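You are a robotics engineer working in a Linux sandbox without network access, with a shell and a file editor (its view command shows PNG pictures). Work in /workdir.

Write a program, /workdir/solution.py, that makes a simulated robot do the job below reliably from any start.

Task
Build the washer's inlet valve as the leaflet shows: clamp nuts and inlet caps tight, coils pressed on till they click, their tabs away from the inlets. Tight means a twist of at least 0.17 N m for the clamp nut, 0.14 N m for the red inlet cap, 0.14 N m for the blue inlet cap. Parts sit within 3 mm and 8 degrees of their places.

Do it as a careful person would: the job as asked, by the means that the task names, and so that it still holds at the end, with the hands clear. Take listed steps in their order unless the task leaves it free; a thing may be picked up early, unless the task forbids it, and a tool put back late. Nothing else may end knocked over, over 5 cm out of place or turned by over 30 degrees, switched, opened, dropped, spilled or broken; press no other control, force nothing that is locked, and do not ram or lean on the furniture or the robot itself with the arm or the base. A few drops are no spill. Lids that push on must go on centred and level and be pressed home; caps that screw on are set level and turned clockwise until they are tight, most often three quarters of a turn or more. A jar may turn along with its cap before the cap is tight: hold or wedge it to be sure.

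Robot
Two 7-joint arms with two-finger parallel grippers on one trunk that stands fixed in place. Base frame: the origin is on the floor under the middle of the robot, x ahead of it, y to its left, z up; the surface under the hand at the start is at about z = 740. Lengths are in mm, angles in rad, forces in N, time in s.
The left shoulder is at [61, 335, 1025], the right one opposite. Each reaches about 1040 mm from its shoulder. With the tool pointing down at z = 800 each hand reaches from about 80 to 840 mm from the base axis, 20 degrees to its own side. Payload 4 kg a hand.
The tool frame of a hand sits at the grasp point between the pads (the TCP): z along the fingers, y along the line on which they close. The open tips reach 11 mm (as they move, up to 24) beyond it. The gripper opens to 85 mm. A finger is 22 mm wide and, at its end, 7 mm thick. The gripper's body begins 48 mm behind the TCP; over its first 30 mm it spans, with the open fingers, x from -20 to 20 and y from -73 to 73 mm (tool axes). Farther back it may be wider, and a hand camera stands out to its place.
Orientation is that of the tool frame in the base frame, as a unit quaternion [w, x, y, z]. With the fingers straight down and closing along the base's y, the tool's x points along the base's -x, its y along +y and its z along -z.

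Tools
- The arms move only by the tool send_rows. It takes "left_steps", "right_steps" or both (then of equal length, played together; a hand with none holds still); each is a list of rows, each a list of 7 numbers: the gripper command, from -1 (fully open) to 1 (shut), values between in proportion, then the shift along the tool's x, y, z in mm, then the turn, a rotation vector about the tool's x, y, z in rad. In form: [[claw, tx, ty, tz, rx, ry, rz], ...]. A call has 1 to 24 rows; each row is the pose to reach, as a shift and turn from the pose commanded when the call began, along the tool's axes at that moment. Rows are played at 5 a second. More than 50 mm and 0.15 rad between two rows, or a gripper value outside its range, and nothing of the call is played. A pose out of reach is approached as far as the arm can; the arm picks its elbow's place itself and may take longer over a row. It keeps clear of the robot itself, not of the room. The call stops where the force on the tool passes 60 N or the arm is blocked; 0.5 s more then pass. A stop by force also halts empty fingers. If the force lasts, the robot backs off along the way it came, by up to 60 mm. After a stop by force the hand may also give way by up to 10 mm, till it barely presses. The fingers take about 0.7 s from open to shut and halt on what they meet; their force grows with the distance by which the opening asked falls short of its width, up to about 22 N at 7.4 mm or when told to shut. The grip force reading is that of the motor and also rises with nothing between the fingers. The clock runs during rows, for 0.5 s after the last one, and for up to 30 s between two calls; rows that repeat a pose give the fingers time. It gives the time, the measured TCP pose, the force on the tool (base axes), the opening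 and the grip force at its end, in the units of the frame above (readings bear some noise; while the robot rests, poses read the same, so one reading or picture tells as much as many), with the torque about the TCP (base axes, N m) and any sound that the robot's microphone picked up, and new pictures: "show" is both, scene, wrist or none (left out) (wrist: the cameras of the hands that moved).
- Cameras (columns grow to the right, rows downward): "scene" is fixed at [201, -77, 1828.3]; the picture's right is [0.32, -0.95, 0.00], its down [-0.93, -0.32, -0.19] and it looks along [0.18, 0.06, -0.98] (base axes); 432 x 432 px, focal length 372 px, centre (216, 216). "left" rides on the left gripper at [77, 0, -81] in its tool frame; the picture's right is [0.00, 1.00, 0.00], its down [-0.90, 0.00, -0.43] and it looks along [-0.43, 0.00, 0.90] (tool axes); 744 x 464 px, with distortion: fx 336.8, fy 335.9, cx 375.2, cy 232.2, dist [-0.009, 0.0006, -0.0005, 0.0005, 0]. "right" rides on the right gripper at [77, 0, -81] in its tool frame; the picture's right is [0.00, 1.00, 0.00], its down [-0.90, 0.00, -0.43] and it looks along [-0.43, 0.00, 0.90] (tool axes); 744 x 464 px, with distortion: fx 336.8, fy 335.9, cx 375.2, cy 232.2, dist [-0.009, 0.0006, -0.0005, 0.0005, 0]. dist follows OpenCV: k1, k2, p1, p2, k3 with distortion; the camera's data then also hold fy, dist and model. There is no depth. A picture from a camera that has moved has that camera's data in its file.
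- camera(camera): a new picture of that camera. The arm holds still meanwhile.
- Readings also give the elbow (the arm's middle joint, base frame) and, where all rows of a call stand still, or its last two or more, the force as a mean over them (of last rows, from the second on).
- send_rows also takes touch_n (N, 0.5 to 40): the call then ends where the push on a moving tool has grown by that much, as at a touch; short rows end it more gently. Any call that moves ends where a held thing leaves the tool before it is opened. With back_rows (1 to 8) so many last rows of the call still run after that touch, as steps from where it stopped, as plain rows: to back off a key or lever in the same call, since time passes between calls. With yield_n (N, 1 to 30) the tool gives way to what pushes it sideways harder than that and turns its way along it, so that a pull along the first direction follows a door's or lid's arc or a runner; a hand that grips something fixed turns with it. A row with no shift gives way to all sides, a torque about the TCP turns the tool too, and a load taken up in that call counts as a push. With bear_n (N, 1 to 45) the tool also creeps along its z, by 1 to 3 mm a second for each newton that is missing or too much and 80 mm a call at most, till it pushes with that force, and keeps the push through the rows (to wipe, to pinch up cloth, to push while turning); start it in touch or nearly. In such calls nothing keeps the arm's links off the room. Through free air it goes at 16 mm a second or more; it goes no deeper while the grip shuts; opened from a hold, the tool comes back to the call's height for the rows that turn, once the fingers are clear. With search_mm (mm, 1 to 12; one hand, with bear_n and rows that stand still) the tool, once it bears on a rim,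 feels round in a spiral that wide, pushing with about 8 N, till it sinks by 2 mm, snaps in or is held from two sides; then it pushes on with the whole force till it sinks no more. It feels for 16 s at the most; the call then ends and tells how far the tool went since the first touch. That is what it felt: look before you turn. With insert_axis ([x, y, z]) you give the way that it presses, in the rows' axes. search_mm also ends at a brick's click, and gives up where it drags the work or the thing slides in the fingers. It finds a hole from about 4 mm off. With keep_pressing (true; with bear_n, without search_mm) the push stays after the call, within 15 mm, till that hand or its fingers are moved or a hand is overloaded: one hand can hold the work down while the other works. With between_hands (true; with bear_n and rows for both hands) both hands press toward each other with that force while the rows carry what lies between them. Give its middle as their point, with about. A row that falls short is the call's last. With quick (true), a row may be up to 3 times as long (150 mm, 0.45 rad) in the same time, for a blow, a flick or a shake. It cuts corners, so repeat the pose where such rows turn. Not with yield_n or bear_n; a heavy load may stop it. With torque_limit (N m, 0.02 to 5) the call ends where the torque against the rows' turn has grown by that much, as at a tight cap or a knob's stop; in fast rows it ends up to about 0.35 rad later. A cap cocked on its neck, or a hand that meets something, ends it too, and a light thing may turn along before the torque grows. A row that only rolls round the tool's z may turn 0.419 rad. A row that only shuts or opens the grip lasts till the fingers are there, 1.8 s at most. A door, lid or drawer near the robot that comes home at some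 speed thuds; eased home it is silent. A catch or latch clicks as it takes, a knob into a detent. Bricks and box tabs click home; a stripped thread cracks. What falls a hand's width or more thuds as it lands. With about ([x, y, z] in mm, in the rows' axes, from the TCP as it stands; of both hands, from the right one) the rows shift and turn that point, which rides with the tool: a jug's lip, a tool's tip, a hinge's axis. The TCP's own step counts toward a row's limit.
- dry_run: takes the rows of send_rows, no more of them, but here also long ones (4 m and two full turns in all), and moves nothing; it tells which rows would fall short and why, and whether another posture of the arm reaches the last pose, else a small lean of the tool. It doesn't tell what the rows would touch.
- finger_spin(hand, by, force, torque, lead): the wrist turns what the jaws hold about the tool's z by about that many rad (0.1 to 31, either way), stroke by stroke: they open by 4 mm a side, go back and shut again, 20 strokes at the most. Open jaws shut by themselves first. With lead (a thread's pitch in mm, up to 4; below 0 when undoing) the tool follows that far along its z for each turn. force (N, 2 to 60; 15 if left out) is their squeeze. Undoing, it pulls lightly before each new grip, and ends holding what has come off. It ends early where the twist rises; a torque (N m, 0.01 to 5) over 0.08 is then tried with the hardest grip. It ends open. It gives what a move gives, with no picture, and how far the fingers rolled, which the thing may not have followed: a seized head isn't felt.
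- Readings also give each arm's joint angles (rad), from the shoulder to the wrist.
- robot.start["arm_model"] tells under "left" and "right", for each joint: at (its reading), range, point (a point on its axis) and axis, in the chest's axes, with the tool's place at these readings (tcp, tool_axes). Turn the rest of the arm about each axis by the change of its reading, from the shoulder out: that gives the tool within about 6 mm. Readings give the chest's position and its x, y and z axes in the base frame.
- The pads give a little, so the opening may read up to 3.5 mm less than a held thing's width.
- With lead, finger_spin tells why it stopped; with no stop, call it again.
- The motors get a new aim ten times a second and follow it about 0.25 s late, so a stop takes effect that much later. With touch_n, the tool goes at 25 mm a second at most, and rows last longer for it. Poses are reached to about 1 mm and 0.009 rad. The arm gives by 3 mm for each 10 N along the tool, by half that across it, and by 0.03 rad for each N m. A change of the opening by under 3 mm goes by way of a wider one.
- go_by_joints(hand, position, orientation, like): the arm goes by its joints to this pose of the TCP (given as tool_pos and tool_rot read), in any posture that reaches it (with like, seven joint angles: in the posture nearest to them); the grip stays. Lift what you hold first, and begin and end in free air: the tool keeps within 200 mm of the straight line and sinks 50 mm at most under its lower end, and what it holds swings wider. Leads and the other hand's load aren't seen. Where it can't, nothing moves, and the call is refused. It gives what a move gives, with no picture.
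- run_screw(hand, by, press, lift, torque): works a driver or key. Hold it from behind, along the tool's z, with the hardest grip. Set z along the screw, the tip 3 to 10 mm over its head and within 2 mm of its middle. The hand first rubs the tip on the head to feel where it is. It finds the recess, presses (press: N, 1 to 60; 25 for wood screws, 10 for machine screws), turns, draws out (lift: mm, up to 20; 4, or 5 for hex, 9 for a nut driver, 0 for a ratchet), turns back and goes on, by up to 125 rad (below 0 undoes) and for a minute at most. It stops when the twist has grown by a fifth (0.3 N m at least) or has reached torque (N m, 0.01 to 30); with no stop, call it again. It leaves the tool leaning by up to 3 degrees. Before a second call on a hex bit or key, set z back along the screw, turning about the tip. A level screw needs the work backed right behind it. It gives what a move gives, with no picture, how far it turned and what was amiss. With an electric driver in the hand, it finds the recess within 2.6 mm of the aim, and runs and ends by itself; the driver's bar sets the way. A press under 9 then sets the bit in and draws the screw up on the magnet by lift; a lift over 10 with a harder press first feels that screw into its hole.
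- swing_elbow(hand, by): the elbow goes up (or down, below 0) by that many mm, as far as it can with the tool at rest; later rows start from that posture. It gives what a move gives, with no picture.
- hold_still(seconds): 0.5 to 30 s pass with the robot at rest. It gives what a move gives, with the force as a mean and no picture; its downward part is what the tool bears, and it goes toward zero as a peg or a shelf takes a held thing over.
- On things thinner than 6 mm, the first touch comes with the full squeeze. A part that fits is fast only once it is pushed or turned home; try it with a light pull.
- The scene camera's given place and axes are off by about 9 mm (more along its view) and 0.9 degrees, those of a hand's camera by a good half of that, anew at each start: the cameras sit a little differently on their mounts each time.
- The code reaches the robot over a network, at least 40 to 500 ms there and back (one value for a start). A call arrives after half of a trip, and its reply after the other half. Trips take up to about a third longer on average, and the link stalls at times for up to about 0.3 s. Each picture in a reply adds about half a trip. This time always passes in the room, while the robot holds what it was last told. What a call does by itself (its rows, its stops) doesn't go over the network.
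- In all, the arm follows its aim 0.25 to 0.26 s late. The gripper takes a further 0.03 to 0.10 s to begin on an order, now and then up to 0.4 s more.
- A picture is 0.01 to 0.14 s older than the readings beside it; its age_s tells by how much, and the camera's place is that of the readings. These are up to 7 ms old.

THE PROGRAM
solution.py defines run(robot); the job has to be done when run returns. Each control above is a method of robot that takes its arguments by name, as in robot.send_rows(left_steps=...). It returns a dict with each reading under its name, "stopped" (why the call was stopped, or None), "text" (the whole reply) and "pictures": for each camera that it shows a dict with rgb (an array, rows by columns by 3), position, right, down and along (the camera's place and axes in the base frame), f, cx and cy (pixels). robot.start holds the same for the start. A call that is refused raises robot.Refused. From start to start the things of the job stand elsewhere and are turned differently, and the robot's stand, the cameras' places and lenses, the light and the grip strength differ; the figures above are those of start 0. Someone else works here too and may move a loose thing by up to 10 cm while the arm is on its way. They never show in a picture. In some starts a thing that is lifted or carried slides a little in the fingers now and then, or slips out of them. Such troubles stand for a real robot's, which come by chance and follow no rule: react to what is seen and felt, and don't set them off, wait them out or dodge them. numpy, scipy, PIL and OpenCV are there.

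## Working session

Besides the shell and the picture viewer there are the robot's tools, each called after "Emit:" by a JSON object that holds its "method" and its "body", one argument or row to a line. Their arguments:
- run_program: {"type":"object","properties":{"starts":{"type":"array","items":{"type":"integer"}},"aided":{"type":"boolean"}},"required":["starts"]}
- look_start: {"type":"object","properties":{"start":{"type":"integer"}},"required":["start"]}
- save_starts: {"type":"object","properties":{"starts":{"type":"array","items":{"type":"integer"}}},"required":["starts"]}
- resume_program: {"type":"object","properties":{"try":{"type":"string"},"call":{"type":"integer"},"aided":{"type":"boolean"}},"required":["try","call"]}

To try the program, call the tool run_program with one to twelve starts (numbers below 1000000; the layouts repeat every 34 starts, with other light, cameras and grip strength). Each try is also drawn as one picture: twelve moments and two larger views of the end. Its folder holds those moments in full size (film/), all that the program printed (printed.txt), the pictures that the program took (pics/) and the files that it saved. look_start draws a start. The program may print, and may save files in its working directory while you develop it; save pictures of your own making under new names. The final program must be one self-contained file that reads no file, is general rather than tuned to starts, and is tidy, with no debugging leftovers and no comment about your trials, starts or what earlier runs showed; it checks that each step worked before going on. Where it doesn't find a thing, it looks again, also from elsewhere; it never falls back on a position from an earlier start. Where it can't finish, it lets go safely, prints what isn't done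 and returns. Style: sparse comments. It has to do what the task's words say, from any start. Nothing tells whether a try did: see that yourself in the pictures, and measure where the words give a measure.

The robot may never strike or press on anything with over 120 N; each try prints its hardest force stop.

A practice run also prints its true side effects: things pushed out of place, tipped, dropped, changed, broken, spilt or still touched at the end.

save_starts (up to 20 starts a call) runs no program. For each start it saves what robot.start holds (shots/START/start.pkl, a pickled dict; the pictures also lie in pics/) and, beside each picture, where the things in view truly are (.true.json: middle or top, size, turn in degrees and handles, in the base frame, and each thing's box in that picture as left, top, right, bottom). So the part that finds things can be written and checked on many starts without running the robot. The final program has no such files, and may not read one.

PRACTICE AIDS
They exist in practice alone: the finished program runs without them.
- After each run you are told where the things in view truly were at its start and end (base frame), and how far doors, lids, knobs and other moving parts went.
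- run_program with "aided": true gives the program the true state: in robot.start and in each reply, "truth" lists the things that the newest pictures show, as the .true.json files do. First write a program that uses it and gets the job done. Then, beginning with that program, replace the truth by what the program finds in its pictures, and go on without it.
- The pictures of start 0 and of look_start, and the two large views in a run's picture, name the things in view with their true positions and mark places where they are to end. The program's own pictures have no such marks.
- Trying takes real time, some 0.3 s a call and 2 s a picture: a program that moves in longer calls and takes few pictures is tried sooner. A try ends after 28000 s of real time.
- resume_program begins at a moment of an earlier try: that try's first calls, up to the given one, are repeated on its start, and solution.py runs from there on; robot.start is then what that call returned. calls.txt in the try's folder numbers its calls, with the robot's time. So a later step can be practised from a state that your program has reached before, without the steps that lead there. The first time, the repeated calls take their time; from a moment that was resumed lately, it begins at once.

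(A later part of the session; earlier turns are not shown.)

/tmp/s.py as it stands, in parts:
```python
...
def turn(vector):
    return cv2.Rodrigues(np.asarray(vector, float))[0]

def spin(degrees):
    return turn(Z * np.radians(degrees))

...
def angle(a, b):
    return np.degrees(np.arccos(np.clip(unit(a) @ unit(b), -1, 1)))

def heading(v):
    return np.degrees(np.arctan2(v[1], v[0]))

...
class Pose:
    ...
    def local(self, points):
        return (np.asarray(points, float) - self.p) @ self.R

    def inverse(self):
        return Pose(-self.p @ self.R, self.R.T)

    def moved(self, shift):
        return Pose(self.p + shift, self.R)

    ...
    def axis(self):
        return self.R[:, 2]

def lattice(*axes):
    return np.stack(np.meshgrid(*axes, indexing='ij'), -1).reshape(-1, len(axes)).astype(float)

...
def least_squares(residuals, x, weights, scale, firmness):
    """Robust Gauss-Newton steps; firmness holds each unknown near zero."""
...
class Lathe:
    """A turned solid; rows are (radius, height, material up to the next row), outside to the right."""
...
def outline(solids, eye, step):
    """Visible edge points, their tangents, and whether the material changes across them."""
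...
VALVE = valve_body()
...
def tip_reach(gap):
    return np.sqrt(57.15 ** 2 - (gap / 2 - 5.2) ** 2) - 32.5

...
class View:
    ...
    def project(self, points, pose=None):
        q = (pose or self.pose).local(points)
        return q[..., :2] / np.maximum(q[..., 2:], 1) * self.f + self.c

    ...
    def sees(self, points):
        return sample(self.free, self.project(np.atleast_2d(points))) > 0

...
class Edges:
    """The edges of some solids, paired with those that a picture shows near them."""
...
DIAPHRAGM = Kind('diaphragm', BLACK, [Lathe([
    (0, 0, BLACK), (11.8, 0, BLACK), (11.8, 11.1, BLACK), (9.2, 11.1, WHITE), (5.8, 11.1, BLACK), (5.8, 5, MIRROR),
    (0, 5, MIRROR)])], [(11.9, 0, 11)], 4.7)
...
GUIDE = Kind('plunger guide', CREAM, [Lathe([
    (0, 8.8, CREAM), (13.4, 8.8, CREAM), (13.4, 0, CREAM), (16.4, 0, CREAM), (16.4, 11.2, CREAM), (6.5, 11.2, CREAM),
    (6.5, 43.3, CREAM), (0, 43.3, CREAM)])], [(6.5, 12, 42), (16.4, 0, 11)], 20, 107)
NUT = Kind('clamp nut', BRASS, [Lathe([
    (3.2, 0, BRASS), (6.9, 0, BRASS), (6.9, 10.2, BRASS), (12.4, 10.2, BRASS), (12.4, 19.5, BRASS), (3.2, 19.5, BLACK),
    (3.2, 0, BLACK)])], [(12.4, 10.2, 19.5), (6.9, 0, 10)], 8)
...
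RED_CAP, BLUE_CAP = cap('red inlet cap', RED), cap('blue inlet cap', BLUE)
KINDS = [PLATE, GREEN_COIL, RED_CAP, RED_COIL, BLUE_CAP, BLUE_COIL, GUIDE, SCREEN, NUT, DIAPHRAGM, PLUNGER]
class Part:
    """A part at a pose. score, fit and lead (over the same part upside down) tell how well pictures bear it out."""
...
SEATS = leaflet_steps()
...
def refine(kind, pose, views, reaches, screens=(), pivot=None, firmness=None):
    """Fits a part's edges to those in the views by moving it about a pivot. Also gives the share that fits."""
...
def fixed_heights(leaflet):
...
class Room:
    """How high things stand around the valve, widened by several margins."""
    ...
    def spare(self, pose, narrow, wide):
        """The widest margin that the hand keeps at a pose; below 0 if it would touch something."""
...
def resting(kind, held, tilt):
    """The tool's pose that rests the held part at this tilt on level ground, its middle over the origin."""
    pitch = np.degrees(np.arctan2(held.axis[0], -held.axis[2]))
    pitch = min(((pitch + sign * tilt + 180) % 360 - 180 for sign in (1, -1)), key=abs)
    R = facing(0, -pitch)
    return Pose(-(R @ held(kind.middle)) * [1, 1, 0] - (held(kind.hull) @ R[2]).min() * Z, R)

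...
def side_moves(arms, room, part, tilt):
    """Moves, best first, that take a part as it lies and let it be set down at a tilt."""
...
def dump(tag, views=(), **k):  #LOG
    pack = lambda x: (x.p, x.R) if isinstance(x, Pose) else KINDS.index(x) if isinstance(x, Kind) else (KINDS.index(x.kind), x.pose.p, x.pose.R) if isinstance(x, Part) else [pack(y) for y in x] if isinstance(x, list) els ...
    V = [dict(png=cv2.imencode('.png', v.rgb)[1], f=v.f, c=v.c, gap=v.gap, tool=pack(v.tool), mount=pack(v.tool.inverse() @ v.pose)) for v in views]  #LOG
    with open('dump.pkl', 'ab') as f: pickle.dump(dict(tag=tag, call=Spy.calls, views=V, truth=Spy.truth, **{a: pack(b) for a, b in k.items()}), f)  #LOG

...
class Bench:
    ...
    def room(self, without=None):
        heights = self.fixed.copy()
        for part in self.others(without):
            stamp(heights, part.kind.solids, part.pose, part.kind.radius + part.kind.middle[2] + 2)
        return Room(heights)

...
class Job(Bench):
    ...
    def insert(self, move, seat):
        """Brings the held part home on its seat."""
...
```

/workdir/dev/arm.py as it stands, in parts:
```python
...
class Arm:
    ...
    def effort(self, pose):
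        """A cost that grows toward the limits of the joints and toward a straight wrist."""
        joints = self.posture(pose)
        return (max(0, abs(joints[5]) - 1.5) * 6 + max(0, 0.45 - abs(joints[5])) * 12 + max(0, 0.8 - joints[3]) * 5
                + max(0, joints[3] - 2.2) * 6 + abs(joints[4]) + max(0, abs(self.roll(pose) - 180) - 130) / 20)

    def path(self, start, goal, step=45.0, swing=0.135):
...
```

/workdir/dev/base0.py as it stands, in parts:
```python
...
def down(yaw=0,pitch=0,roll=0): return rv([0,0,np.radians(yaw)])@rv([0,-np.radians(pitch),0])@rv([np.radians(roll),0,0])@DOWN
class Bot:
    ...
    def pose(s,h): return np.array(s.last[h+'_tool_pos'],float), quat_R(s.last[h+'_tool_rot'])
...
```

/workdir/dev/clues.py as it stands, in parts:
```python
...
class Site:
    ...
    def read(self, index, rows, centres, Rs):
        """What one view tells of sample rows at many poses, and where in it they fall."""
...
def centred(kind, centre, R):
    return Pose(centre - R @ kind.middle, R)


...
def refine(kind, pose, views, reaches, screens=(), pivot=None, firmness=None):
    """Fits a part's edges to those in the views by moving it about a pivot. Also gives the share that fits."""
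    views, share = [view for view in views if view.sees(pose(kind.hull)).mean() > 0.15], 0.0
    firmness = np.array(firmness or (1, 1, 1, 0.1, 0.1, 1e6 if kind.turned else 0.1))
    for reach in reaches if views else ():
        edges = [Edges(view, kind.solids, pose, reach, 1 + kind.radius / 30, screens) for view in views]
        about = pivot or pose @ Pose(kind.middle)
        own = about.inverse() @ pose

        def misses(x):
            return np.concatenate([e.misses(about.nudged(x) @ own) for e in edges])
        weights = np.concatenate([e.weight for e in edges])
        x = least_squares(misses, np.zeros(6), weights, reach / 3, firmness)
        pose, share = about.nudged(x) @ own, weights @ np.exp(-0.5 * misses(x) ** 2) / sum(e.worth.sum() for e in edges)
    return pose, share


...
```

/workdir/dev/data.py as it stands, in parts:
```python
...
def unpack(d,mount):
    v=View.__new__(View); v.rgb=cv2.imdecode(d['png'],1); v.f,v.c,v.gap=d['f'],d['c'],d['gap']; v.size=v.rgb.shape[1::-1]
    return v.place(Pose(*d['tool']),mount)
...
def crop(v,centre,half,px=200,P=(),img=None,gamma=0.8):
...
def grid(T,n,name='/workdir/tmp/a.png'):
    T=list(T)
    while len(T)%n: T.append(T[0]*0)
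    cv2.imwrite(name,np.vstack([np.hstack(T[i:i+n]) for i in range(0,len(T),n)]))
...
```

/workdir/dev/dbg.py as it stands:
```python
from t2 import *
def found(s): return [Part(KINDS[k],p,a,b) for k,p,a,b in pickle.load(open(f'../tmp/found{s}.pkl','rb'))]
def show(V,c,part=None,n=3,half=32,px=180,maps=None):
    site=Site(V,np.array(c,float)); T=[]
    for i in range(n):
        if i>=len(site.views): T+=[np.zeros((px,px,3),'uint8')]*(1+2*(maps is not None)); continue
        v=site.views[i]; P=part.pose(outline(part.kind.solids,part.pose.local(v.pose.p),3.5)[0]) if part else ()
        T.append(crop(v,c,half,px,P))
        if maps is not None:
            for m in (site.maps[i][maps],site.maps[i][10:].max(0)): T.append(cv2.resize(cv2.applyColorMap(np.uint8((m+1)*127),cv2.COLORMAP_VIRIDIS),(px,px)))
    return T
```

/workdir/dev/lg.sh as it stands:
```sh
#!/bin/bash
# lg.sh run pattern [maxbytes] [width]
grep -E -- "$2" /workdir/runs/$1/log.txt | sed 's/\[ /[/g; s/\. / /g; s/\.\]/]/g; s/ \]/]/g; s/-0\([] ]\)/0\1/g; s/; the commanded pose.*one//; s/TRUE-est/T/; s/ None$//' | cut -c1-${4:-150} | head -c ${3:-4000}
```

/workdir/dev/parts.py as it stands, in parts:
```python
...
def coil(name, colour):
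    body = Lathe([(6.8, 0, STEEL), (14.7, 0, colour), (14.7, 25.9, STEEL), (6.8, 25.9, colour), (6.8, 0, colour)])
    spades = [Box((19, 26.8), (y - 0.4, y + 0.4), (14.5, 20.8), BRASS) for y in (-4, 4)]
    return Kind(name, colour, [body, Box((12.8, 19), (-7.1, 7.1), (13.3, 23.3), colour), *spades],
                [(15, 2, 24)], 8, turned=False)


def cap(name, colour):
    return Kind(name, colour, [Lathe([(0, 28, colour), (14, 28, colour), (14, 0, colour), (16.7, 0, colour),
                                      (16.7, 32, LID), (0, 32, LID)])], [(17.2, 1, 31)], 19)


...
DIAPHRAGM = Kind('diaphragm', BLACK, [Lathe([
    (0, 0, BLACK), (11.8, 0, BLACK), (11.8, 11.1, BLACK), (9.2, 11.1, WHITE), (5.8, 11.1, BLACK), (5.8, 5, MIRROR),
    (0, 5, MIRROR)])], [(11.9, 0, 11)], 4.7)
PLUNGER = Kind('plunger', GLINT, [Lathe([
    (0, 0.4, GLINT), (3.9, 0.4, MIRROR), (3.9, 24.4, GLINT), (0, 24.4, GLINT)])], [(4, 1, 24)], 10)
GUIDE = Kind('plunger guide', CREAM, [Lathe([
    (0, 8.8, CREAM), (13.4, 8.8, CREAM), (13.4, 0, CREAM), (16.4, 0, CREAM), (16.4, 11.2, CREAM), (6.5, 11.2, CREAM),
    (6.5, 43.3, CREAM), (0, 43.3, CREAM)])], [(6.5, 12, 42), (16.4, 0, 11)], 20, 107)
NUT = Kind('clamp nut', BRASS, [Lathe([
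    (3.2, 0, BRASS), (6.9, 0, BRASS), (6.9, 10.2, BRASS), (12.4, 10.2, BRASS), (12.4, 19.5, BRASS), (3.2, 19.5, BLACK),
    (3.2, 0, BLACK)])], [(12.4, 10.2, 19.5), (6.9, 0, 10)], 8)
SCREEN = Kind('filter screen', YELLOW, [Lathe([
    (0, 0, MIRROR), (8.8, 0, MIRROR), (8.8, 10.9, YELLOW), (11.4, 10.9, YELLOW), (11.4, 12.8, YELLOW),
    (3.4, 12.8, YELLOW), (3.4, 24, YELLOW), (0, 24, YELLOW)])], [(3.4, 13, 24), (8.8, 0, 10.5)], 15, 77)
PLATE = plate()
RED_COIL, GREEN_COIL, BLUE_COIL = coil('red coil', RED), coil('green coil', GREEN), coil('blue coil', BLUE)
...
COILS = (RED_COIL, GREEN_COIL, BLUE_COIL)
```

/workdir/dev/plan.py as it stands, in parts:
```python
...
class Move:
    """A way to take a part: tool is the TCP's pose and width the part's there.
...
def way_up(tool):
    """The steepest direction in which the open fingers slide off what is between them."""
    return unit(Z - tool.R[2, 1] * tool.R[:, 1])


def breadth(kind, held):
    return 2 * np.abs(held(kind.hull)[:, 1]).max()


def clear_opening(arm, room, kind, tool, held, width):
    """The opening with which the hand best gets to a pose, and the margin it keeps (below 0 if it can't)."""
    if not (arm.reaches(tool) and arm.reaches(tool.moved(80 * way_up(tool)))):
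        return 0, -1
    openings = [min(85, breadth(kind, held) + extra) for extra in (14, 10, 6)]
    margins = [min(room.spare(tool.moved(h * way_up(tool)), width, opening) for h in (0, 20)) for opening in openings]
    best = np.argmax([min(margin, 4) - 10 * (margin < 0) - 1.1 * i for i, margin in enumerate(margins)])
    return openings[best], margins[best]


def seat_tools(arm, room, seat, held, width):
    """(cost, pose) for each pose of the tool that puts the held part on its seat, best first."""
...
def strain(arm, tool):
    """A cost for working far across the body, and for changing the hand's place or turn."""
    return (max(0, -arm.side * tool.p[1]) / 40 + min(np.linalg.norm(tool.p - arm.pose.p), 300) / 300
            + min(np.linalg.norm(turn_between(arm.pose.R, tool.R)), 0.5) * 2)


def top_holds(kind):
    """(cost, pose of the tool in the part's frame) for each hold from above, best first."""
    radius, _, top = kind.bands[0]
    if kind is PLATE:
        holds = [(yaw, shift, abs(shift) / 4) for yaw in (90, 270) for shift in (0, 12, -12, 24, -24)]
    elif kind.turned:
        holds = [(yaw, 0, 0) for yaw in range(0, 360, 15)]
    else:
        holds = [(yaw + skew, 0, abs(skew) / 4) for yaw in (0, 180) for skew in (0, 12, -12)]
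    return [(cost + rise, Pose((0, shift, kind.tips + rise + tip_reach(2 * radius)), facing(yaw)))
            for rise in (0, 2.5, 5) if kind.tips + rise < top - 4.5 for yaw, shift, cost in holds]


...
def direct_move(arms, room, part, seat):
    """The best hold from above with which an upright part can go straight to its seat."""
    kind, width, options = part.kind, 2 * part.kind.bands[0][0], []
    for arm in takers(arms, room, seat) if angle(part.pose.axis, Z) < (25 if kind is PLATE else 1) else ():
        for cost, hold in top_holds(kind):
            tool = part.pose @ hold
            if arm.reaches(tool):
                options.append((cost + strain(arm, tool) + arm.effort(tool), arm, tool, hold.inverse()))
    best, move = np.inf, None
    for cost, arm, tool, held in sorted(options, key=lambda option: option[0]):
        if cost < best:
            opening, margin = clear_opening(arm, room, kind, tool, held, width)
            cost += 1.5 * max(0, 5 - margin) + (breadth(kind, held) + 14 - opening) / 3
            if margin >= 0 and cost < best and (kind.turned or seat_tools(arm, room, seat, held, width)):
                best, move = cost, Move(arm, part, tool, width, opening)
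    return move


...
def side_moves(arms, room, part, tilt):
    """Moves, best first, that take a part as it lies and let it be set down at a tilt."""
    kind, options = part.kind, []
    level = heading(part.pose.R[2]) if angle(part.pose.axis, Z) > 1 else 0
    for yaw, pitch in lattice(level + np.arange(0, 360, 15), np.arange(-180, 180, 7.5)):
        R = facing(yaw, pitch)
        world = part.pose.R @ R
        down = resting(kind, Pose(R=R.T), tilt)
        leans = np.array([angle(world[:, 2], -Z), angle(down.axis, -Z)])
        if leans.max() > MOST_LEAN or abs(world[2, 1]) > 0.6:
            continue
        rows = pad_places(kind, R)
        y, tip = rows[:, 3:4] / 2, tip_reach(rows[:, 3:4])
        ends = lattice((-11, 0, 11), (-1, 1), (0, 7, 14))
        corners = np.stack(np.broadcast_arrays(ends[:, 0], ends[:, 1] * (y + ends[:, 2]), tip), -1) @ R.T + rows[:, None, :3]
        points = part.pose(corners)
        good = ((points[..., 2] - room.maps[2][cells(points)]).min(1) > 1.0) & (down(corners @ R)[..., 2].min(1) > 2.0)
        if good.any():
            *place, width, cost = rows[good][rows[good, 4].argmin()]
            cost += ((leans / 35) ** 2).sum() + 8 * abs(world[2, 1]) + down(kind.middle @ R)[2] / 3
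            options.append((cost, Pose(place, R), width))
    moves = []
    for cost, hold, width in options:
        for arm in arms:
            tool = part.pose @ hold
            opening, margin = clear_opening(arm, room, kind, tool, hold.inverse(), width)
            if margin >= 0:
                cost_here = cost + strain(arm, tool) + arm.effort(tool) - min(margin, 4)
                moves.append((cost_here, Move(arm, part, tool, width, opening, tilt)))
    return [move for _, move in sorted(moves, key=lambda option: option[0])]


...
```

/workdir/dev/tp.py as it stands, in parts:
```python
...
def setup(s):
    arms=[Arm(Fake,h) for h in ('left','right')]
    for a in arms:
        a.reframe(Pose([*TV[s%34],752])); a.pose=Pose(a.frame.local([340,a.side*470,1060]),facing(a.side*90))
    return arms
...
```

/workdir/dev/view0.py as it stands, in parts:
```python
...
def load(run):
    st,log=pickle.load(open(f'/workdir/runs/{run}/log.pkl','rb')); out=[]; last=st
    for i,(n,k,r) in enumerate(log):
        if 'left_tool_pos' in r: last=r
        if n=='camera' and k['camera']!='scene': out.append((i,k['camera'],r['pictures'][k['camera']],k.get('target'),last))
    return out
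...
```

```bash
cd /workdir/dev && ./lg.sh 014_start19 '^(19[5-9]|20[0-9]) ' 900; ./lg.sh 014_start4 ' (press|spin) ' 9000 | tail -22 | cut -d' ' -f3- | head -c 1500; cat > dd.py <<'EOF'
from data import *
from plan import *
def P(x): return Pose(*x)
def PT(x): return Part(KINDS[x[0]],Pose(x[1],x[2]))
def views(d): return [unpack(v,P(v['mount'])) for v in d['views']]
def dumps(run,tags=None):
    with open(f'/workdir/runs/{run}/dump.pkl','rb') as f:
        while True:
            try: d=pickle.load(f)
            except EOFError: return
            if not tags or d['tag'] in tags: d['run']=run; yield d
def runs(prefix): return sorted(os.path.basename(d) for d in glob.glob(f'/workdir/runs/{prefix}_*') if os.path.exists(d+'/dump.pkl'))
def over(v,kind,pose,half=28,px=300,step=1.5): return crop(v,pose(kind.middle),half,px,pose(outline(kind.solids,pose.local(v.pose.p),step)[0]))
EOF
python3 - <<'EOF'
from dd import *
T=[];seen={}
for r in ('014_start0','014_start4'):
  for d in dumps(r,['held']):
    k=KINDS[d['kind']]
    if k in (NUT,RED_CAP,DIAPHRAGM,GUIDE) and (k,r) not in seen and P(d['held']).axis[2]<-.99:
        seen[k,r]=1; v=views(d)[0]; T.append(over(v,k,v.tool@P(d['held']),half=k.radius*1.15,px=330,step=2.5))
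grid(T,4)
EOF
```

```text
201 373 measure diaphragm [24 286.4 10.9] tilt 88 sc 601 fit 0.66 lead 73 last 0.52 shift [-0.4 0.1 -0.4] T [0.4 -0.5 0.7] tilt 90
205 383 grasp left gap 23.50 of 23.80 err [1 0.2 0.3] lean 28 F [-0.5 0.2 0.6] rest 0
208 388 ! send_rows stopped in row 8 (left hand): the held thing left the tool
208 388 SETBACK stopped in row 8 (left hand): the held thing left the tool
spin -8.60 6.51 5 37.20 [0.2 0.3 -1]
press 5 {} [0 0.2 1.3] F [-3.5 0.2 4]
spin -8.10 15.88 6 37.10 [-0.2 -0.6 0.5]
spin -10.60 15.71 6 36.10 [-0.4 0.1 1]
spin -12.10 6.51 5 36.70 [0.2 0.2 -0.6]
press 5 {} [0 0.2 0.1] F [-0.8 -1.8 4.2]
press 9 {} [-0.1 0.2 0.1] F [-3.5 -1.9 9.6]
press 14 {} [-0.1 0.2 0] F [-5.6 -2.9 15.2]
press 22 {} [1.7 -0.1 -6] F [-5.4 -3.4 17.4]
press 5 {} [1 0.1 0] F [1.1 -0.8 3.9]
press 9 {} [0.9 0.1 0] F [0.1 0.3 8.3]
press 14 {} [0.9 0.1 0] F [-1.1 2.4 12]
press 22 {} [1.5 0.1 -4.6] F [-2 3.7 18.3]
press 5 {} [0 -0.2 13.3] F [-0.2 -0.5 0]
press 6 {'search_mm': 2.5} [0 -0.2 -0.5] F [-0.1 0.4 0] snap
press 5 {} [0 0.5 -0.8] F [-1 -1 5.4]
press 5 {} [-0.1 0.2 -0.5] F [-1.6 -1.3 6.1]
press 5 {} [0.4 0 0.9] F [3.3 2.1 0.2]
spin -4.00 15.53 6 52.30 [-0.6 -0.5 0.9]
spin -3.60 0.04 2 51.30 [0.3 -0.5 -0.3]
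press 5 {} [0.6 0.1 1.2] F [3.1 1 1.1]
spin -4.30 15.38 7 50.90 [-1.4 -0.9 0.4]
```

View /workdir/tmp/a.png

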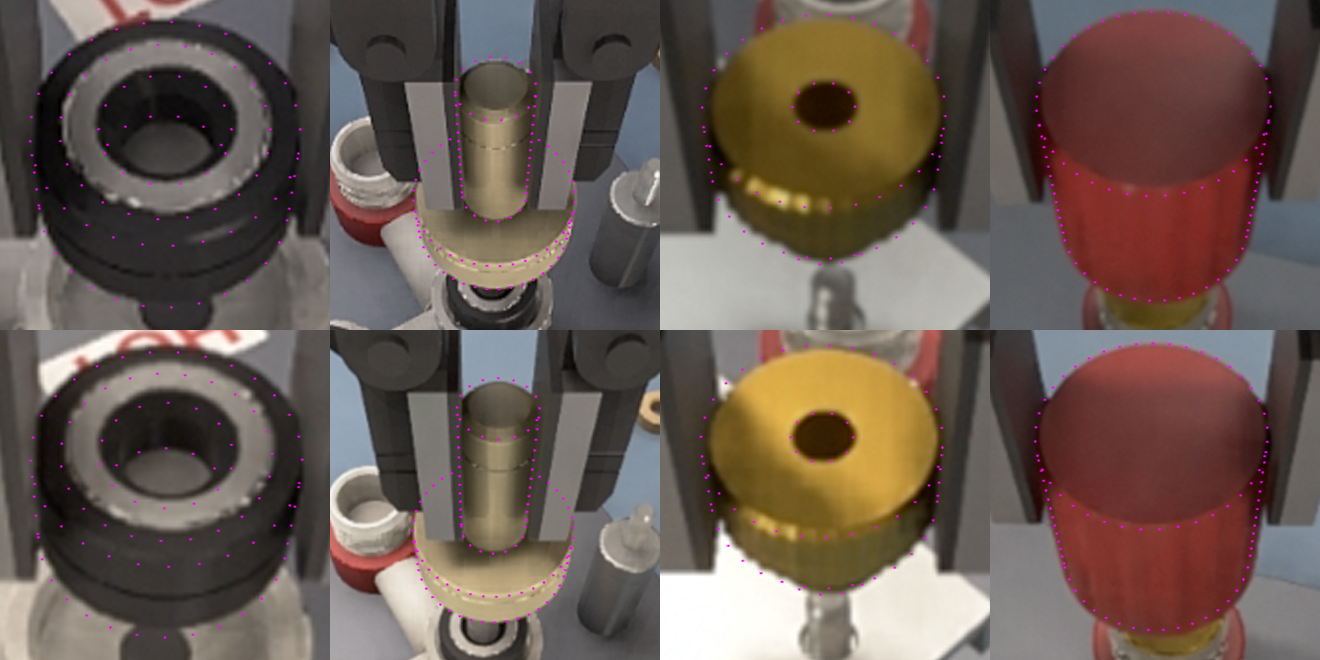

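```bash
cd /workdir/dev && cat > fit2.py <<'EOF'
from dd import *
D={}
for r in runs('014'):
  for d in dumps(r,['held']):
    k=KINDS[d['kind']]; h=P(d['held'])
    if h.axis[2]<-.999:
        n='cap' if 'cap' in k.name else 'coil' if 'coil' in k.name else k.name
        if len(D.setdefault(n,[]))<10: D[n].append((views(d)[0],h))
M={'clamp nut':(lambda p:[Lathe([(3.2,0,BRASS),(6.9,0,BRASS),(6.9,p[0],BRASS),(p[1],p[0],BRASS),(p[1],p[2],BRASS),(p[3],p[4],BRASS),(p[5],p[4],BLACK),(p[5],0,BLACK)])],[10.6,12.2,18.8,11.8,19.6,3.2]),
'cap':(lambda p:[Lathe([(0,28,RED),(14,28,RED),(14,p[0],RED),(p[1],p[0],RED),(p[1],p[2],RED),(p[3],p[4],LID),(0,p[4],LID)])],[0,17,31,16.2,32]),
'diaphragm':(lambda p:[Lathe([(0,p[0],BLACK),(p[1],p[0],BLACK),(p[1],p[2],BLACK),(p[3],p[4],WHITE),(p[5],p[4],BLACK),(p[5],p[6],MIRROR),(0,p[6],MIRROR)])],[0,11.8,10,9.2,11.5,5.8,5.5]),
'plunger guide':(lambda p:[Lathe([(0,8.8,CREAM),(13.4,8.8,CREAM),(13.4,p[0],CREAM),(p[1],p[0],CREAM),(p[1],p[2],CREAM),(p[3],p[2],CREAM),(p[3],p[4],CREAM),(0,p[4],CREAM)])],[0,16.4,11.2,6.5,43.3]),
'filter screen':(lambda p:[Lathe([(0,0,MIRROR),(8.8,0,MIRROR),(8.8,p[0],YELLOW),(p[1],p[0],YELLOW),(p[1],p[2],YELLOW),(p[3],p[2],YELLOW),(p[3],p[4],YELLOW),(0,p[4],YELLOW)])],[10.9,11.4,12.8,3.4,24]),
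'coil':(lambda p:[Lathe([(6.8,0,STEEL),(p[1],p[0],RED),(p[1],p[2],STEEL),(p[3],p[2],RED),(p[3],0,RED)])],[0,14.7,25.9,6.8]),
'plunger':(lambda p:[Lathe([(0,p[0],GLINT),(p[1],p[0],MIRROR),(p[1],p[2],GLINT),(0,p[2],GLINT)])],[.4,3.9,24.4])}
for n in sys.argv[1:]:
    make,p=M[n]; p=np.array(p,float); S=D[n]; xs=np.zeros(len(S))
    for it,reach in enumerate((3,3,2,2,1.5,1.5)):
        E=[Edges(v,make(p),v.tool@h.moved(x*X),reach,1.0) for (v,h),x in zip(S,xs)]
        rows=np.c_[make(p)[0].r,make(p)[0].z]
        # each edge point follows its profile corner
        def pts(e,q):
            l=make(q)[0]; new=np.c_[l.r,l.z]; rz=np.c_[np.hypot(*e.points[:,:2].T),e.points[:,2]]
            i=np.linalg.norm(rz[:,None]-rows,axis=2).argmin(1); d=(new-rows)[i]
            return e.points+np.c_[e.points[:,:2]/rz[:,:1]*d[:,:1],d[:,1]]
        def res(x):
            return np.concatenate([((e.view.project((v.tool@h.moved((x0+dx)*X))(pts(e,p+x[:len(p)])))-e.found)*e.normal).sum(1) for e,(v,h),x0,dx in zip(E,S,xs,x[len(p):])])
        w=np.concatenate([e.weight for e in E])
        x=least_squares(res,np.zeros(len(p)+len(S)),w,reach/3,np.r_[np.full(len(p),30),np.full(len(S),10)])
        sh=w@np.exp(-.5*res(x)**2)/sum(e.worth.sum() for e in E); p+=x[:len(p)]; xs+=x[len(p):]; xs-=xs.mean()*.5
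    print(n,len(S),p,'share %.2f'%sh,xs)
EOF
python3 fit2.py 'clamp nut' cap diaphragm 'plunger guide' 'filter screen' coil plunger
```

```text
clamp nut 6 [10.64 12.36 18.26 11.54 19.35  3.21] share 0.84 [-0.42  0.05 -0.29  1.68 -0.34 -0.24]
cap 6 [-0.38 17.45 30.61 16.03 32.82] share 0.83 [-0.19 -0.05 -0.25 -0.36  0.39  0.11]
diaphragm 10 [-0.46 11.21  9.51  9.12 12.08  6.08  3.51] share 0.80 [ 0.05  0.43 -0.55 -0.05 -0.18  0.08  0.04  0.11  0.46 -0.46]
plunger guide 10 [-0.14 16.44 12.14  6.58 42.19] share 0.88 [-0.22 -0.12  0.11 -0.27 -0.27 -0.14  0.22  0.77  0.27 -0.31]
filter screen 6 [10.48 11.18 13.25  3.47 23.31] share 0.83 [ 0.08 -0.57  0.   -0.21 -0.09 -0.25]
coil 9 [ 0.91 14.61 26.36  6.86] share 0.79 [-0.01 -0.02 -0.14 -0.01 -0.06 -0.44  0.4  -0.19  0.02]
plunger 10 [ 1.26  3.88 23.6 ] share 0.84 [-0.06 -0.14 -0.28 -0.11 -0.18 -0.12 -0.18  0.62  0.27 -0.08]
```

```bash
cd /workdir/dev && python3 - <<'EOF'
s=open('parts.py').read()
s=s.replace('''(14.7, 0, colour), (14.7, 25.9, STEEL), (6.8, 25.9, colour)''','''(14.7, 0, colour), (14.7, 26.1, STEEL), (6.8, 26.1, colour)''')
s=s.replace('''(14, 0, colour), (16.7, 0, colour),
                                      (16.7, 32, LID), (0, 32, LID)])]''','''(14, 0, colour), (17.2, 0, colour),
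                                      (17.2, 30.7, colour), (16, 32.6, LID), (0, 32.6, LID)])]''')
s=s.replace('''    (0, 0, BLACK), (11.8, 0, BLACK), (11.8, 11.1, BLACK), (9.2, 11.1, WHITE), (5.8, 11.1, BLACK), (5.8, 5, MIRROR),
    (0, 5, MIRROR)])], [(11.9, 0, 11)], 4.7)''','''    (0, 0, BLACK), (11.6, 0, BLACK), (11.6, 9.8, BLACK), (9.2, 11.8, WHITE), (5.9, 11.8, BLACK), (5.9, 4.5, MIRROR),
    (0, 4.5, MIRROR)])], [(11.9, 0, 10.5)], 4.5)''')
s=s.replace('''(16.4, 11.2, CREAM), (6.5, 11.2, CREAM),
    (6.5, 43.3, CREAM), (0, 43.3, CREAM)])], [(6.5, 12, 42)''','''(16.4, 11.8, CREAM), (6.5, 11.8, CREAM),
    (6.5, 42.7, CREAM), (0, 42.7, CREAM)])], [(6.5, 13, 42)''')
s=s.replace('''(6.9, 10.2, BRASS), (12.4, 10.2, BRASS), (12.4, 19.5, BRASS), (3.2, 19.5, BLACK),
    (3.2, 0, BLACK)])], [(12.4, 10.2, 19.5), (6.9, 0, 10)], 8)''','''(6.9, 10.6, BRASS), (12.3, 10.6, BRASS), (12.3, 18.3, BRASS), (11.5, 19.4, BRASS),
    (3.2, 19.4, BLACK), (3.2, 0, BLACK)])], [(12.3, 10.4, 19.2), (6.9, 0, 10)], 8)''')
s=s.replace('''(8.8, 10.9, YELLOW), (11.4, 10.9, YELLOW), (11.4, 12.8, YELLOW),
    (3.4, 12.8, YELLOW), (3.4, 24, YELLOW), (0, 24, YELLOW)''','''(8.8, 10.7, YELLOW), (11.3, 10.7, YELLOW), (11.3, 13, YELLOW),
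    (3.4, 13, YELLOW), (3.4, 23.7, YELLOW), (0, 23.7, YELLOW)''')
s=s.replace("(0, 0.4, GLINT), (3.9, 0.4, MIRROR), (3.9, 24.4, GLINT), (0, 24.4, GLINT)","(0, 0.4, GLINT), (3.9, 0.4, MIRROR), (3.9, 24, GLINT), (0, 24, GLINT)")
open('parts.py','w').write(s)
s=open('clues.py').read()
s=s.replace("view.sees(pose(kind.hull)).mean() > 0.15","view.sees(pose(kind.skin)).mean() > 0.1")
open('clues.py','w').write(s)
EOF
cat > tc.py <<'EOF'
from tp import *
arms=setup(0); fixed=fixed_heights(LF[4]); room=Room(fixed)
for s in (33,4,16,17,19):
    print(s,[(round(angle(p.pose.axis,Z)),round(90-angle(p.pose.R[:,0],Z))) for p in found(s) if p.kind in COILS and angle(p.pose.axis,Z)>10])
for b in range(-40,91,10):
    R=turn(Y*-np.pi/2)@spin(90-b); p=Part(RED_COIL,centred(RED_COIL,np.array([-100,-220,14.7]),R))
    m=side_moves(arms,room,p,0); m2=side_moves(arms,room,p,90)
    f=lambda m:'%d lean %.0f->%.0f roll %.0f'%(len(m),angle(m[0].tool.axis,-Z),angle(resting(RED_COIL,m[0].held,m[0].rest).axis,-Z),np.degrees(np.arcsin(m[0].tool.R[2,1]))) if m else '-'
    print(round(90-angle(R[:,0],Z)),f(m),'|',f(m2),m2 and round(90-angle((resting(RED_COIL,m2[0].held,90)@m2[0].held).R[:,0],Z)))
EOF
python3 tc.py; python3 - <<'EOF'
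import sys; sys.path.insert(0,'/workdir/dev')
from dd import *
print([round(90-angle(PT(d['found']).pose.R[:,0],Z)) for r in ('014_start0','014_start4') for d in dumps(r,['measure']) if PT(d['found']).kind in COILS and angle(PT(d['found']).pose.axis,Z)>60])
EOF
```

```text
33 [(91, -25)]
4 [(92, -21)]
16 [(90, 16), (86, 27)]
17 [(35, -6), (24, -23)]
19 [(35, 12)]
-40 14 lean 45->45 roll 0 | 50 lean 0->0 roll 0 -40
-30 7 lean 47->45 roll -15 | 41 lean 0->0 roll 0 -30
-20 7 lean 54->38 roll -15 | 35 lean 0->0 roll -0 -20
-10 - | 24 lean 0->0 roll -0 -10
0 - | 17 lean 0->0 roll -0 0
10 - | 16 lean 0->0 roll -0 10
20 - | 16 lean 0->0 roll -0 20
30 - | 28 lean 0->0 roll -0 30
40 - | 34 lean 15->15 roll 0 40
50 9 lean 54->38 roll 15 | 58 lean 17->8 roll 15 65
60 18 lean 38->52 roll -0 | 68 lean 15->15 roll 0 60
70 17 lean 38->52 roll 0 | 81 lean 0->0 roll -0 70
80 24 lean 38->52 roll -0 | 91 lean 0->0 roll 0 80
90 24 lean 38->52 roll 0 | 91 lean 0->0 roll -0 90
[-13, -13, -14, -14, -22, -12, -12, -13, -13, -12, -12, -13, -13, -16, -12, -12, -12, -13, -12, -12, -12, -12, -12, -12, -12, -12, -12, -12, -12, -12, -13, -12, -12, -12, -12, -12, -12, -13, -12, -12, -17, -16]
```

```bash
cd /workdir/dev && python3 - <<'EOF'
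s=open('plan.py').read()
s=s.replace('''    openings = [min(85, breadth(kind, held) + extra) for extra in (14, 10, 6)]
    margins = [min(room.spare(tool.moved(h * way_up(tool)), width, opening) for h in (0, 20)) for opening in openings]
    best = np.argmax([min(margin, 4) - 10 * (margin < 0) - 1.1 * i for i, margin in enumerate(margins)])
    return openings[best], margins[best]
''','''    passing = held(kind.skin) - np.arange(0, 50, 7)[:, None, None] * (way_up(tool) @ tool.R)
    passing = passing[(np.abs(passing[..., 0]) < 14) & (passing[..., 2] < tip_reach(width) + 2.5)]
    options = [(0, np.inf)]
    for extra in (14, 10, 7, 4):
        opening = min(85, 2 * np.abs(passing[:, 1]).max(initial=width / 2) + extra)
        margin = min(room.spare(tool.moved(h * way_up(tool)), width, opening) for h in (0, 20))
        if margin >= 0:
            options.append((opening, 1.5 * max(0, 5 - margin) + 40 / extra))
        if margin >= 4:
            break
    return min(options, key=lambda option: option[1])
''')
s=s.replace('''and the margin it keeps (below 0 if it can't)."""''','''and a cost for how tight that is."""''').replace("        return 0, -1\n","        return 0, np.inf\n")
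s=s.replace('''            opening, margin = clear_opening(arm, room, kind, tool, held, width)
            cost += 1.5 * max(0, 5 - margin) + (breadth(kind, held) + 14 - opening) / 3
            if margin >= 0 and cost < best and (kind.turned or seat_tools(arm, room, seat, held, width)):
                best, move = cost, Move(arm, part, tool, width, opening)''','''            opening, tightness = clear_opening(arm, room, kind, tool, held, width)
            if cost + tightness < best and (kind.turned or seat_tools(arm, room, seat, held, width)):
                best, move = cost + tightness, Move(arm, part, tool, width, opening)''')
s=s.replace('''            opening, margin = clear_opening(arm, room, kind, tool, hold.inverse(), width)
            if margin >= 0:
                cost_here = cost + strain(arm, tool) + arm.effort(tool) - min(margin, 4)
                moves.append((cost_here, Move(arm, part, tool, width, opening, tilt)))''','''            opening, tightness = clear_opening(arm, room, kind, tool, hold.inverse(), width)
            if opening:
                moves.append((cost + tightness + strain(arm, tool) + arm.effort(tool),
                              Move(arm, part, tool, width, opening, tilt)))''')
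s=s.replace('''+ 8 * abs(world[2, 1]) + down(kind.middle @ R)[2] / 3
''','''+ 8 * abs(world[2, 1])
            if tilt and kind in COILS:  # A tab that lies sideways is in the way of the next hold.
                cost += 50 * abs(R[0, 1])
''')
s=s.replace("lattice(level + np.arange(0, 360, 15), np.arange(-180, 180, 7.5))","lattice(level + np.arange(0, 360, 11.25), np.arange(-180, 180, 7.5))")
s=s.replace("for rise in (0, 2.5, 5) if kind.tips + rise < top - 4.5","for rise in (0, 2.5, 5, 6.5) if kind.tips + rise < top - 3.3")
open('plan.py','w').write(s)
EOF
time python3 tc.py | tail -14
```

```text
-40 21 lean 45->45 roll 0 | 130 lean 22->0 roll -22 -62
-30 14 lean 46->45 roll -11 | 116 lean 23->0 roll -22 -52
-20 8 lean 61->30 roll -11 | 97 lean 22->0 roll -23 -42
-10 2 lean 56->38 roll -23 | 88 lean 24->8 roll -23 -33
0 - | 64 lean 0->0 roll -0 0
10 - | 53 lean 23->0 roll 23 33
20 - | 47 lean 22->0 roll 22 42
30 - | 48 lean 22->0 roll 22 52
40 - | 67 lean 22->0 roll 22 63
50 11 lean 37->60 roll 22 | 90 lean 22->0 roll 22 72
60 29 lean 39->52 roll 11 | 115 lean 23->0 roll 22 82
70 28 lean 38->52 roll 0 | 128 lean 22->0 roll 22 88
80 37 lean 38->52 roll -0 | 141 lean 13->8 roll 11 89
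90 40 lean 38->52 roll 0 | 151 lean 0->0 roll -0 90
real	0m12.313s
user	0m12.147s
sys	0m0.080s
```

```bash
cd /workdir && sed -n '205,211p' runs/014_start0/calls.txt | cut -c1-200; for s in 11 19 4; do dev/lg.sh 014_start$s '.' 999999 | grep -A3 'touch plunger \[' | grep -E 'touch|press' | cut -d' ' -f3- | sed 's/entry 5.20//; s/plunger//; s/{.*}//' | tr '\n' ';' | sed 's/;touch/\ntouch/g'; echo; done; cat > solution.py <<'EOF'
import numpy as np
def run(robot):
    def show(tag):
        r=robot.camera(camera='left')
        print(tag,[(t['name'][-9:],t['centre'],t['tilt'],t['foot_top_z']) for t in r['truth'] if abs(t['centre'][0]-560)<6 and abs(t['centre'][1]-8)<6])
    def go(rows,**k):
        r=robot.send_rows(left_steps=rows,**k); print(r['left_tool_pos'],r['left_contact_force'],r['left_finger_gap'],r['stopped'],r.get('heard'))
    show('pressed')
    go([[1,0,0,0,0,0,0]]*6,bear_n=9); show('9N')
    go([[1,0,0,-3,0,0,0]]*2); show('relieved')
    go([[0.65,0,0,0,0,0,0]]*3); show('open')
EOF
```

```text
205 284.4 s send_rows
206 285.2 s send_rows
207 287.0 s send_rows
208 288.9 s send_rows
209 305.7 s send_rows
210 306.6 s send_rows
211 308.0 s send_rows
touch  [0.4 -0.1 2.5]  F [-0.3 -0.6 1.1];press 5  [0.1 0 -0.8] F [-1.2 -1.6 4.5]
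touch  [0.1 -0.1 0]  F [0.4 -0.6 0.3];press 5  [0.4 -0.2 -0.2] F [-0.9 0.3 5.7]
touch  [-0.2 0.4 -0.2]  F [0 0.3 0.3];press 5  [0.1 0.2 -0.4] F [-1 -0.3 5.1];
touch  [0.1 0 -0.6]  F [0 0.1 0.4];press 5  [0.4 -0.1 -0.8] F [1.1 -0.3 3.6]
touch  [-0.1 -0.4 -0.1]  F [0.1 0.3 0.7];press 5  [0.2 -0.6 -0.3] F [-0.7 0.7 4.5]
touch  [0.4 -0.6 2.4]  F [0.2 0.2 -0.1];press 5  [0.7 -0.6 -0.5] F [-1.7 0.8 4.5];
touch  [0.5 -0.7 2.2]  F [0.1 -0.3 -0.3];press 5  [0.3 -0.2 -0.6] F [-1.9 0.4 5.3]
touch  [0.5 0.1 2.4]  F [0.3 0.4 0.3];press 5  [0.9 -0.1 2.2] F [-2.1 2.1 5];press 6  [-0.8 -0.9 -2.2] F [3.5 0.4 4.7]
touch  [1.3 0.4 3.1]  F [-1.1 1.1 0.7];press 5  [1.1 0 2.7] F [-2.6 1.5 4.3];press 6  [1 -0.4 -1.7] F [-3.7 1.5 6.5];
```

Emit:
{"method": "resume_program", "body": {
  "try": "014_start0",
  "call": 208,
  "aided": true
}}

```text
start 0: the program ran to its end; ended at 294 s after 7 calls; force stops 0; side effects: none; picture: runs/015_start0/film.png
truly, at the start (base frame, mm): rubber diaphragm middle [456.0, 376.0, 746.0], turned -55.0 degrees; steel plunger middle [447.0, 326.0, 752.0], turned 0.0 degrees; plunger guide middle [448.0, 281.0, 774.0], turned -110.0 degrees; steel plunger middle [441.0, 90.0, 764.0], turned -115.0 degrees; plunger guide middle [542.0, 338.0, 762.0], turned -122.0 degrees; rubber diaphragm middle [626.0, 109.0, 758.0], turned -52.0 degrees; steel plunger middle [659.0, 199.0, 752.0], turned 114.0 degrees; plunger guide middle [320.0, 104.0, 767.0], turned -109.0 degrees; retainer plate middle [390.0, -40.0, 758.0], turned -90.0 degrees; filter screen middle [663.0, -340.0, 752.0], turned 78.0 degrees; filter screen middle [636.0, -136.0, 764.0], turned -44.0 degrees; red solenoid coil middle [400.0, -424.0, 753.0], turned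 176.0 degrees; green solenoid coil middle [330.0, -415.0, 753.0], turned -167.0 degrees; blue solenoid coil middle [323.0, -324.0, 753.0], turned -105.0 degrees; clamp nut middle [547.0, -305.0, 762.0], turned 113.0 degrees; red inlet cap middle [634.0, -228.0, 768.0], turned -116.0 degrees
truly, at the end (base frame, mm): rubber diaphragm middle [560.0, -88.0, 798.0], turned -68.0 degrees; rubber diaphragm middle [560.0, -39.0, 798.0], turned -90.0 degrees; steel plunger middle [561.0, 8.0, 810.0], turned -101.0 degrees; plunger guide middle [542.0, 338.0, 762.0], turned -122.0 degrees; rubber diaphragm middle [560.0, 8.0, 798.0], turned 10.0 degrees; steel plunger middle [659.0, 199.0, 752.0], turned 114.0 degrees; plunger guide middle [320.0, 104.0, 767.0], turned -109.0 degrees; retainer plate middle [390.0, -40.0, 758.0], turned -90.0 degrees; filter screen middle [663.0, -340.0, 752.0], turned 78.0 degrees; filter screen middle [636.0, -136.0, 764.0], turned -44.0 degrees; red solenoid coil middle [400.0, -424.0, 753.0], turned 176.0 degrees; green solenoid coil middle [330.0, -415.0, 753.0], turned -167.0 degrees; blue solenoid coil middle [323.0, -324.0, 753.0], turned -105.0 degrees; clamp nut middle [547.0, -305.0, 762.0], turned 113.0 degrees; red inlet cap middle [634.0, -228.0, 768.0], turned -116.0 degrees; clamp nut middle [358.0, -216.0, 762.0], turned 131.0 degrees
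pressed [('l plunger', [560.0, 8.0, 814.0], 3, [801.0, 826.0]), ('diaphragm', [561.0, 8.0, 798.0], 1, [792.0, 804.0])]
[559.4, 7.9, 835.3] [-2.3, 2.0, 8.8] 8.0 None None
9N [('l plunger', [561.0, 7.0, 813.0], 2, [801.0, 826.0]), ('diaphragm', [561.0, 8.0, 798.0], 2, [791.0, 804.0])]
[559.1, 9.2, 833.1] [0.6, 0.0, -0.7] 8.0 None None
relieved [('l plunger', [560.0, 8.0, 811.0], 2, [798.0, 824.0]), ('diaphragm', [560.0, 8.0, 798.0], 0, [792.0, 804.0])]
[559.1, 9.2, 833.2] [-0.1, 0.3, 1.2] 14.6 None None
open [('l plunger', [561.0, 8.0, 810.0], 0, [798.0, 823.0]), ('diaphragm', [560.0, 8.0, 798.0], 0, [792.0, 804.0])]
```

```bash
cd /workdir/dev && ./lg.sh 014_start19 'verify .* coil|held .* coil' 1200; cat > tv.py <<'EOF'
from dd import *
import collections
pos=collections.defaultdict(list); neg=collections.defaultdict(list)
def fitv(v,seat,fitted):
    k=seat.kind; scr=[(VALVE,Pose())]+[(p.kind.solids,p.pose) for p in fitted]
    return refine(k,seat.pose,[v],(4,3,2),scr,firmness=(1,1,1e3,30,30,1e6 if k.turned else .1))
for r in runs(sys.argv[1]):
  for d in dumps(r,['verify']):
    v=views(d)[0]; n=len(d['fitted']); seat=SEATS[n]
    p,s=fitv(v,seat,SEATS[:n]); pos[seat.kind.name].append((s,np.linalg.norm(p.p-seat.pose.p)))
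    if n<18 and v.sees(SEATS[n+1].centre)[0]:
        p,s=fitv(v,SEATS[n+1],SEATS[:n+1]); neg[SEATS[n+1].kind.name].append((s,np.linalg.norm(p.p-SEATS[n+1].pose.p)))
for k in pos:
    a=np.array(pos[k]); b=np.array(neg[k] or [(0,0)]); print(k,'pos min %.2f maxoff %.1f'%(a[:,0].min(),a[:,1].max()),'neg',np.sort(b[:,0])[::-1][:5])
# coil yaw in the hand
for r in runs(sys.argv[1]):
  for d in dumps(r,['held']):
    k=KINDS[d['kind']]; h=P(d['held'])
    if k in COILS and h.axis[2]<-.999:
        v=views(d)[0]; pose=v.tool@h
        q,s=refine(k,pose,[v],(5,3,2),firmness=(3,3,1e3,1e3,1e3,.02))
        t=[t for t in d['truth'] if t['name'].split()[0]==k.name.split()[0] and 'coil' in t['name']][0]
        print(r[4:],k.name,'tab x %.0f'%h.R[0,0],'nominal %.1f fit %.1f true %.0f'%(heading(pose.R[:,0]),heading(q.R[:,0]),t['yaw']+90),'%.2f'%s)
EOF
python3 tv.py 014
```

```text
711 1697 held red coil share 0.79 shift [-0.5 0 -0.1] [0 0 0] gap 29.50 T [-1.1 -0.8 1.2] tilt 1
728 1729 verify red coil share 0.83 [0.7 0.1 0] [0.3 0.1 -3.8] T [-0.1 -1.4 1.1] tilt 0
748 1765 held green coil share 0.72 shift [0.8 0 -1] [0 0 0] gap 30.10 T [-0.2 0.3 0.5] tilt 2
776 1816 held green coil share 0.81 shift [-0.8 0 0.2] [0 0.2 0] gap 29.90 T [-0.2 0.1 1.5] tilt 0
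792 1849 verify green coil share 0.75 [0.8 -0.2 0] [0 0.2 5.7] T [0.1 0.6 1.1] tilt 0
807 1879 held blue coil share 0.83 shift [-1.1 0 0.1] [0 -0.1 0] gap 30.10 T [-0.8 -0.2 0.9] tilt 0
820 1902 verify blue coil share 0.87 [1 0 0] [0.2 0 2.6] T [0.3 0.6 1.1] tilt 0
diaphragm pos min 0.66 maxoff 0.9 neg [0.47 0.46 0.45 0.41 0.36]
plunger pos min 0.74 maxoff 0.8 neg [0.64 0.63 0.61 0.59 0.56]
plunger guide pos min 0.58 maxoff 1.1 neg [0.52 0.52 0.5  0.48 0.47]
retainer plate pos min 0.90 maxoff 0.8 neg [0.29 0.24]
clamp nut pos min 0.82 maxoff 0.8 neg [0.26 0.1  0.08]
red coil pos min 0.76 maxoff 0.7 neg [0.27 0.23 0.2 ]
green coil pos min 0.73 maxoff 0.8 neg [0.24 0.2  0.17]
blue coil pos min 0.83 maxoff 1.0 neg [0.24 0.23 0.2 ]
filter screen pos min 0.73 maxoff 0.4 neg [0.69 0.67 0.65 0.64 0.63]
red inlet cap pos min 0.87 maxoff 0.7 neg [0.27 0.27 0.24]
blue inlet cap pos min 0.71 maxoff 0.9 neg [0.49 0.34 0.32]
start0 red coil tab x -1 nominal -0.2 fit -0.3 true 1 0.77
start0 green coil tab x -1 nominal 0.2 fit 1.2 true 2 0.81
start0 blue coil tab x 1 nominal -0.0 fit -1.4 true -4 0.76
start19 red coil tab x -1 nominal 0.1 fit 1.3 true -8 0.78
start19 green coil tab x -1 nominal 0.2 fit 1.0 true 7 0.80
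start19 blue coil tab x -1 nominal -0.5 fit 0.9 true 2 0.83
start4 red coil tab x 1 nominal -0.3 fit -0.8 true 0 0.79
start4 green coil tab x -1 nominal 0.1 fit -0.2 true 1 0.81
start4 blue coil tab x 1 nominal 0.2 fit 2.0 true 3 0.80
```

```bash
cd /workdir/dev && cat > ty.py <<'EOF'
from dd import *
T=[]
for r in runs(sys.argv[1]):
  for d in dumps(r,['held','measure','verify']):
    k=KINDS[d['kind']] if d['tag']=='held' else PT(d['found']).kind if d['tag']=='measure' else PT(d['seat']).kind
    if k not in COILS: continue
    t=[t for t in d['truth'] if t['name'].split()[0]==k.name.split()[0] and 'coil' in t['name']]
    if not t or t[0]['tilt']>5: continue
    w=lambda a:(a+180)%360-180
    if d['tag']=='measure': print('\n',r[4:],k.name,'meas err %.1f'%w(heading(PT(d['found']).pose.R[:,0])-t[0]['yaw']-90),end=' ')
    elif d['tag']=='held':
        v=views(d)[0]; h=P(d['held']); print('skew %.0f held err %.1f'%(heading(h.R[:,0]),w(heading((v.tool@h).R[:,0])-t[0]['yaw']-90)),end=' ')
        if h.R[0,0]>.5 and len(T)<3: T.append(crop(v,(v.tool@h)([17,0,17]),20,400,(lambda p:p(outline(k.solids,p.local(v.pose.p),1.2)[0]))(v.tool@h@Pose(R=spin(t[0]['yaw']+90-heading((v.tool@h).R[:,0]))))))
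    else: print('final',t[0]['yaw']+90,end='')
grid(T,3)
EOF
python3 ty.py 014
```

```text
skew -113 held err -9.4 
 start0 red coil meas err -1.4 skew -180 held err -1.2 final 1.0
 start0 green coil meas err 1.1 
 start0 green coil meas err -2.1 skew -180 held err -1.8 final 2.0
 start0 blue coil meas err 3.3 skew -0 held err 4.0 final -4.0
 start19 red coil meas err 1.5 skew 180 held err 8.1 final -8.0skew 36 held err -2.7 
 start19 green coil meas err 0.2 skew 180 held err -6.8 final 7.0
 start19 blue coil meas err -2.7 skew 180 held err -2.5 final 3.0
 start4 red coil meas err -0.2 skew 0 held err -0.3 final 0.0skew -113 held err -8.6 
 start4 green coil meas err -0.7 skew -180 held err -0.9 final 1.0
 start4 blue coil meas err -2.9 skew 0 held err -2.8 final 3.0
```

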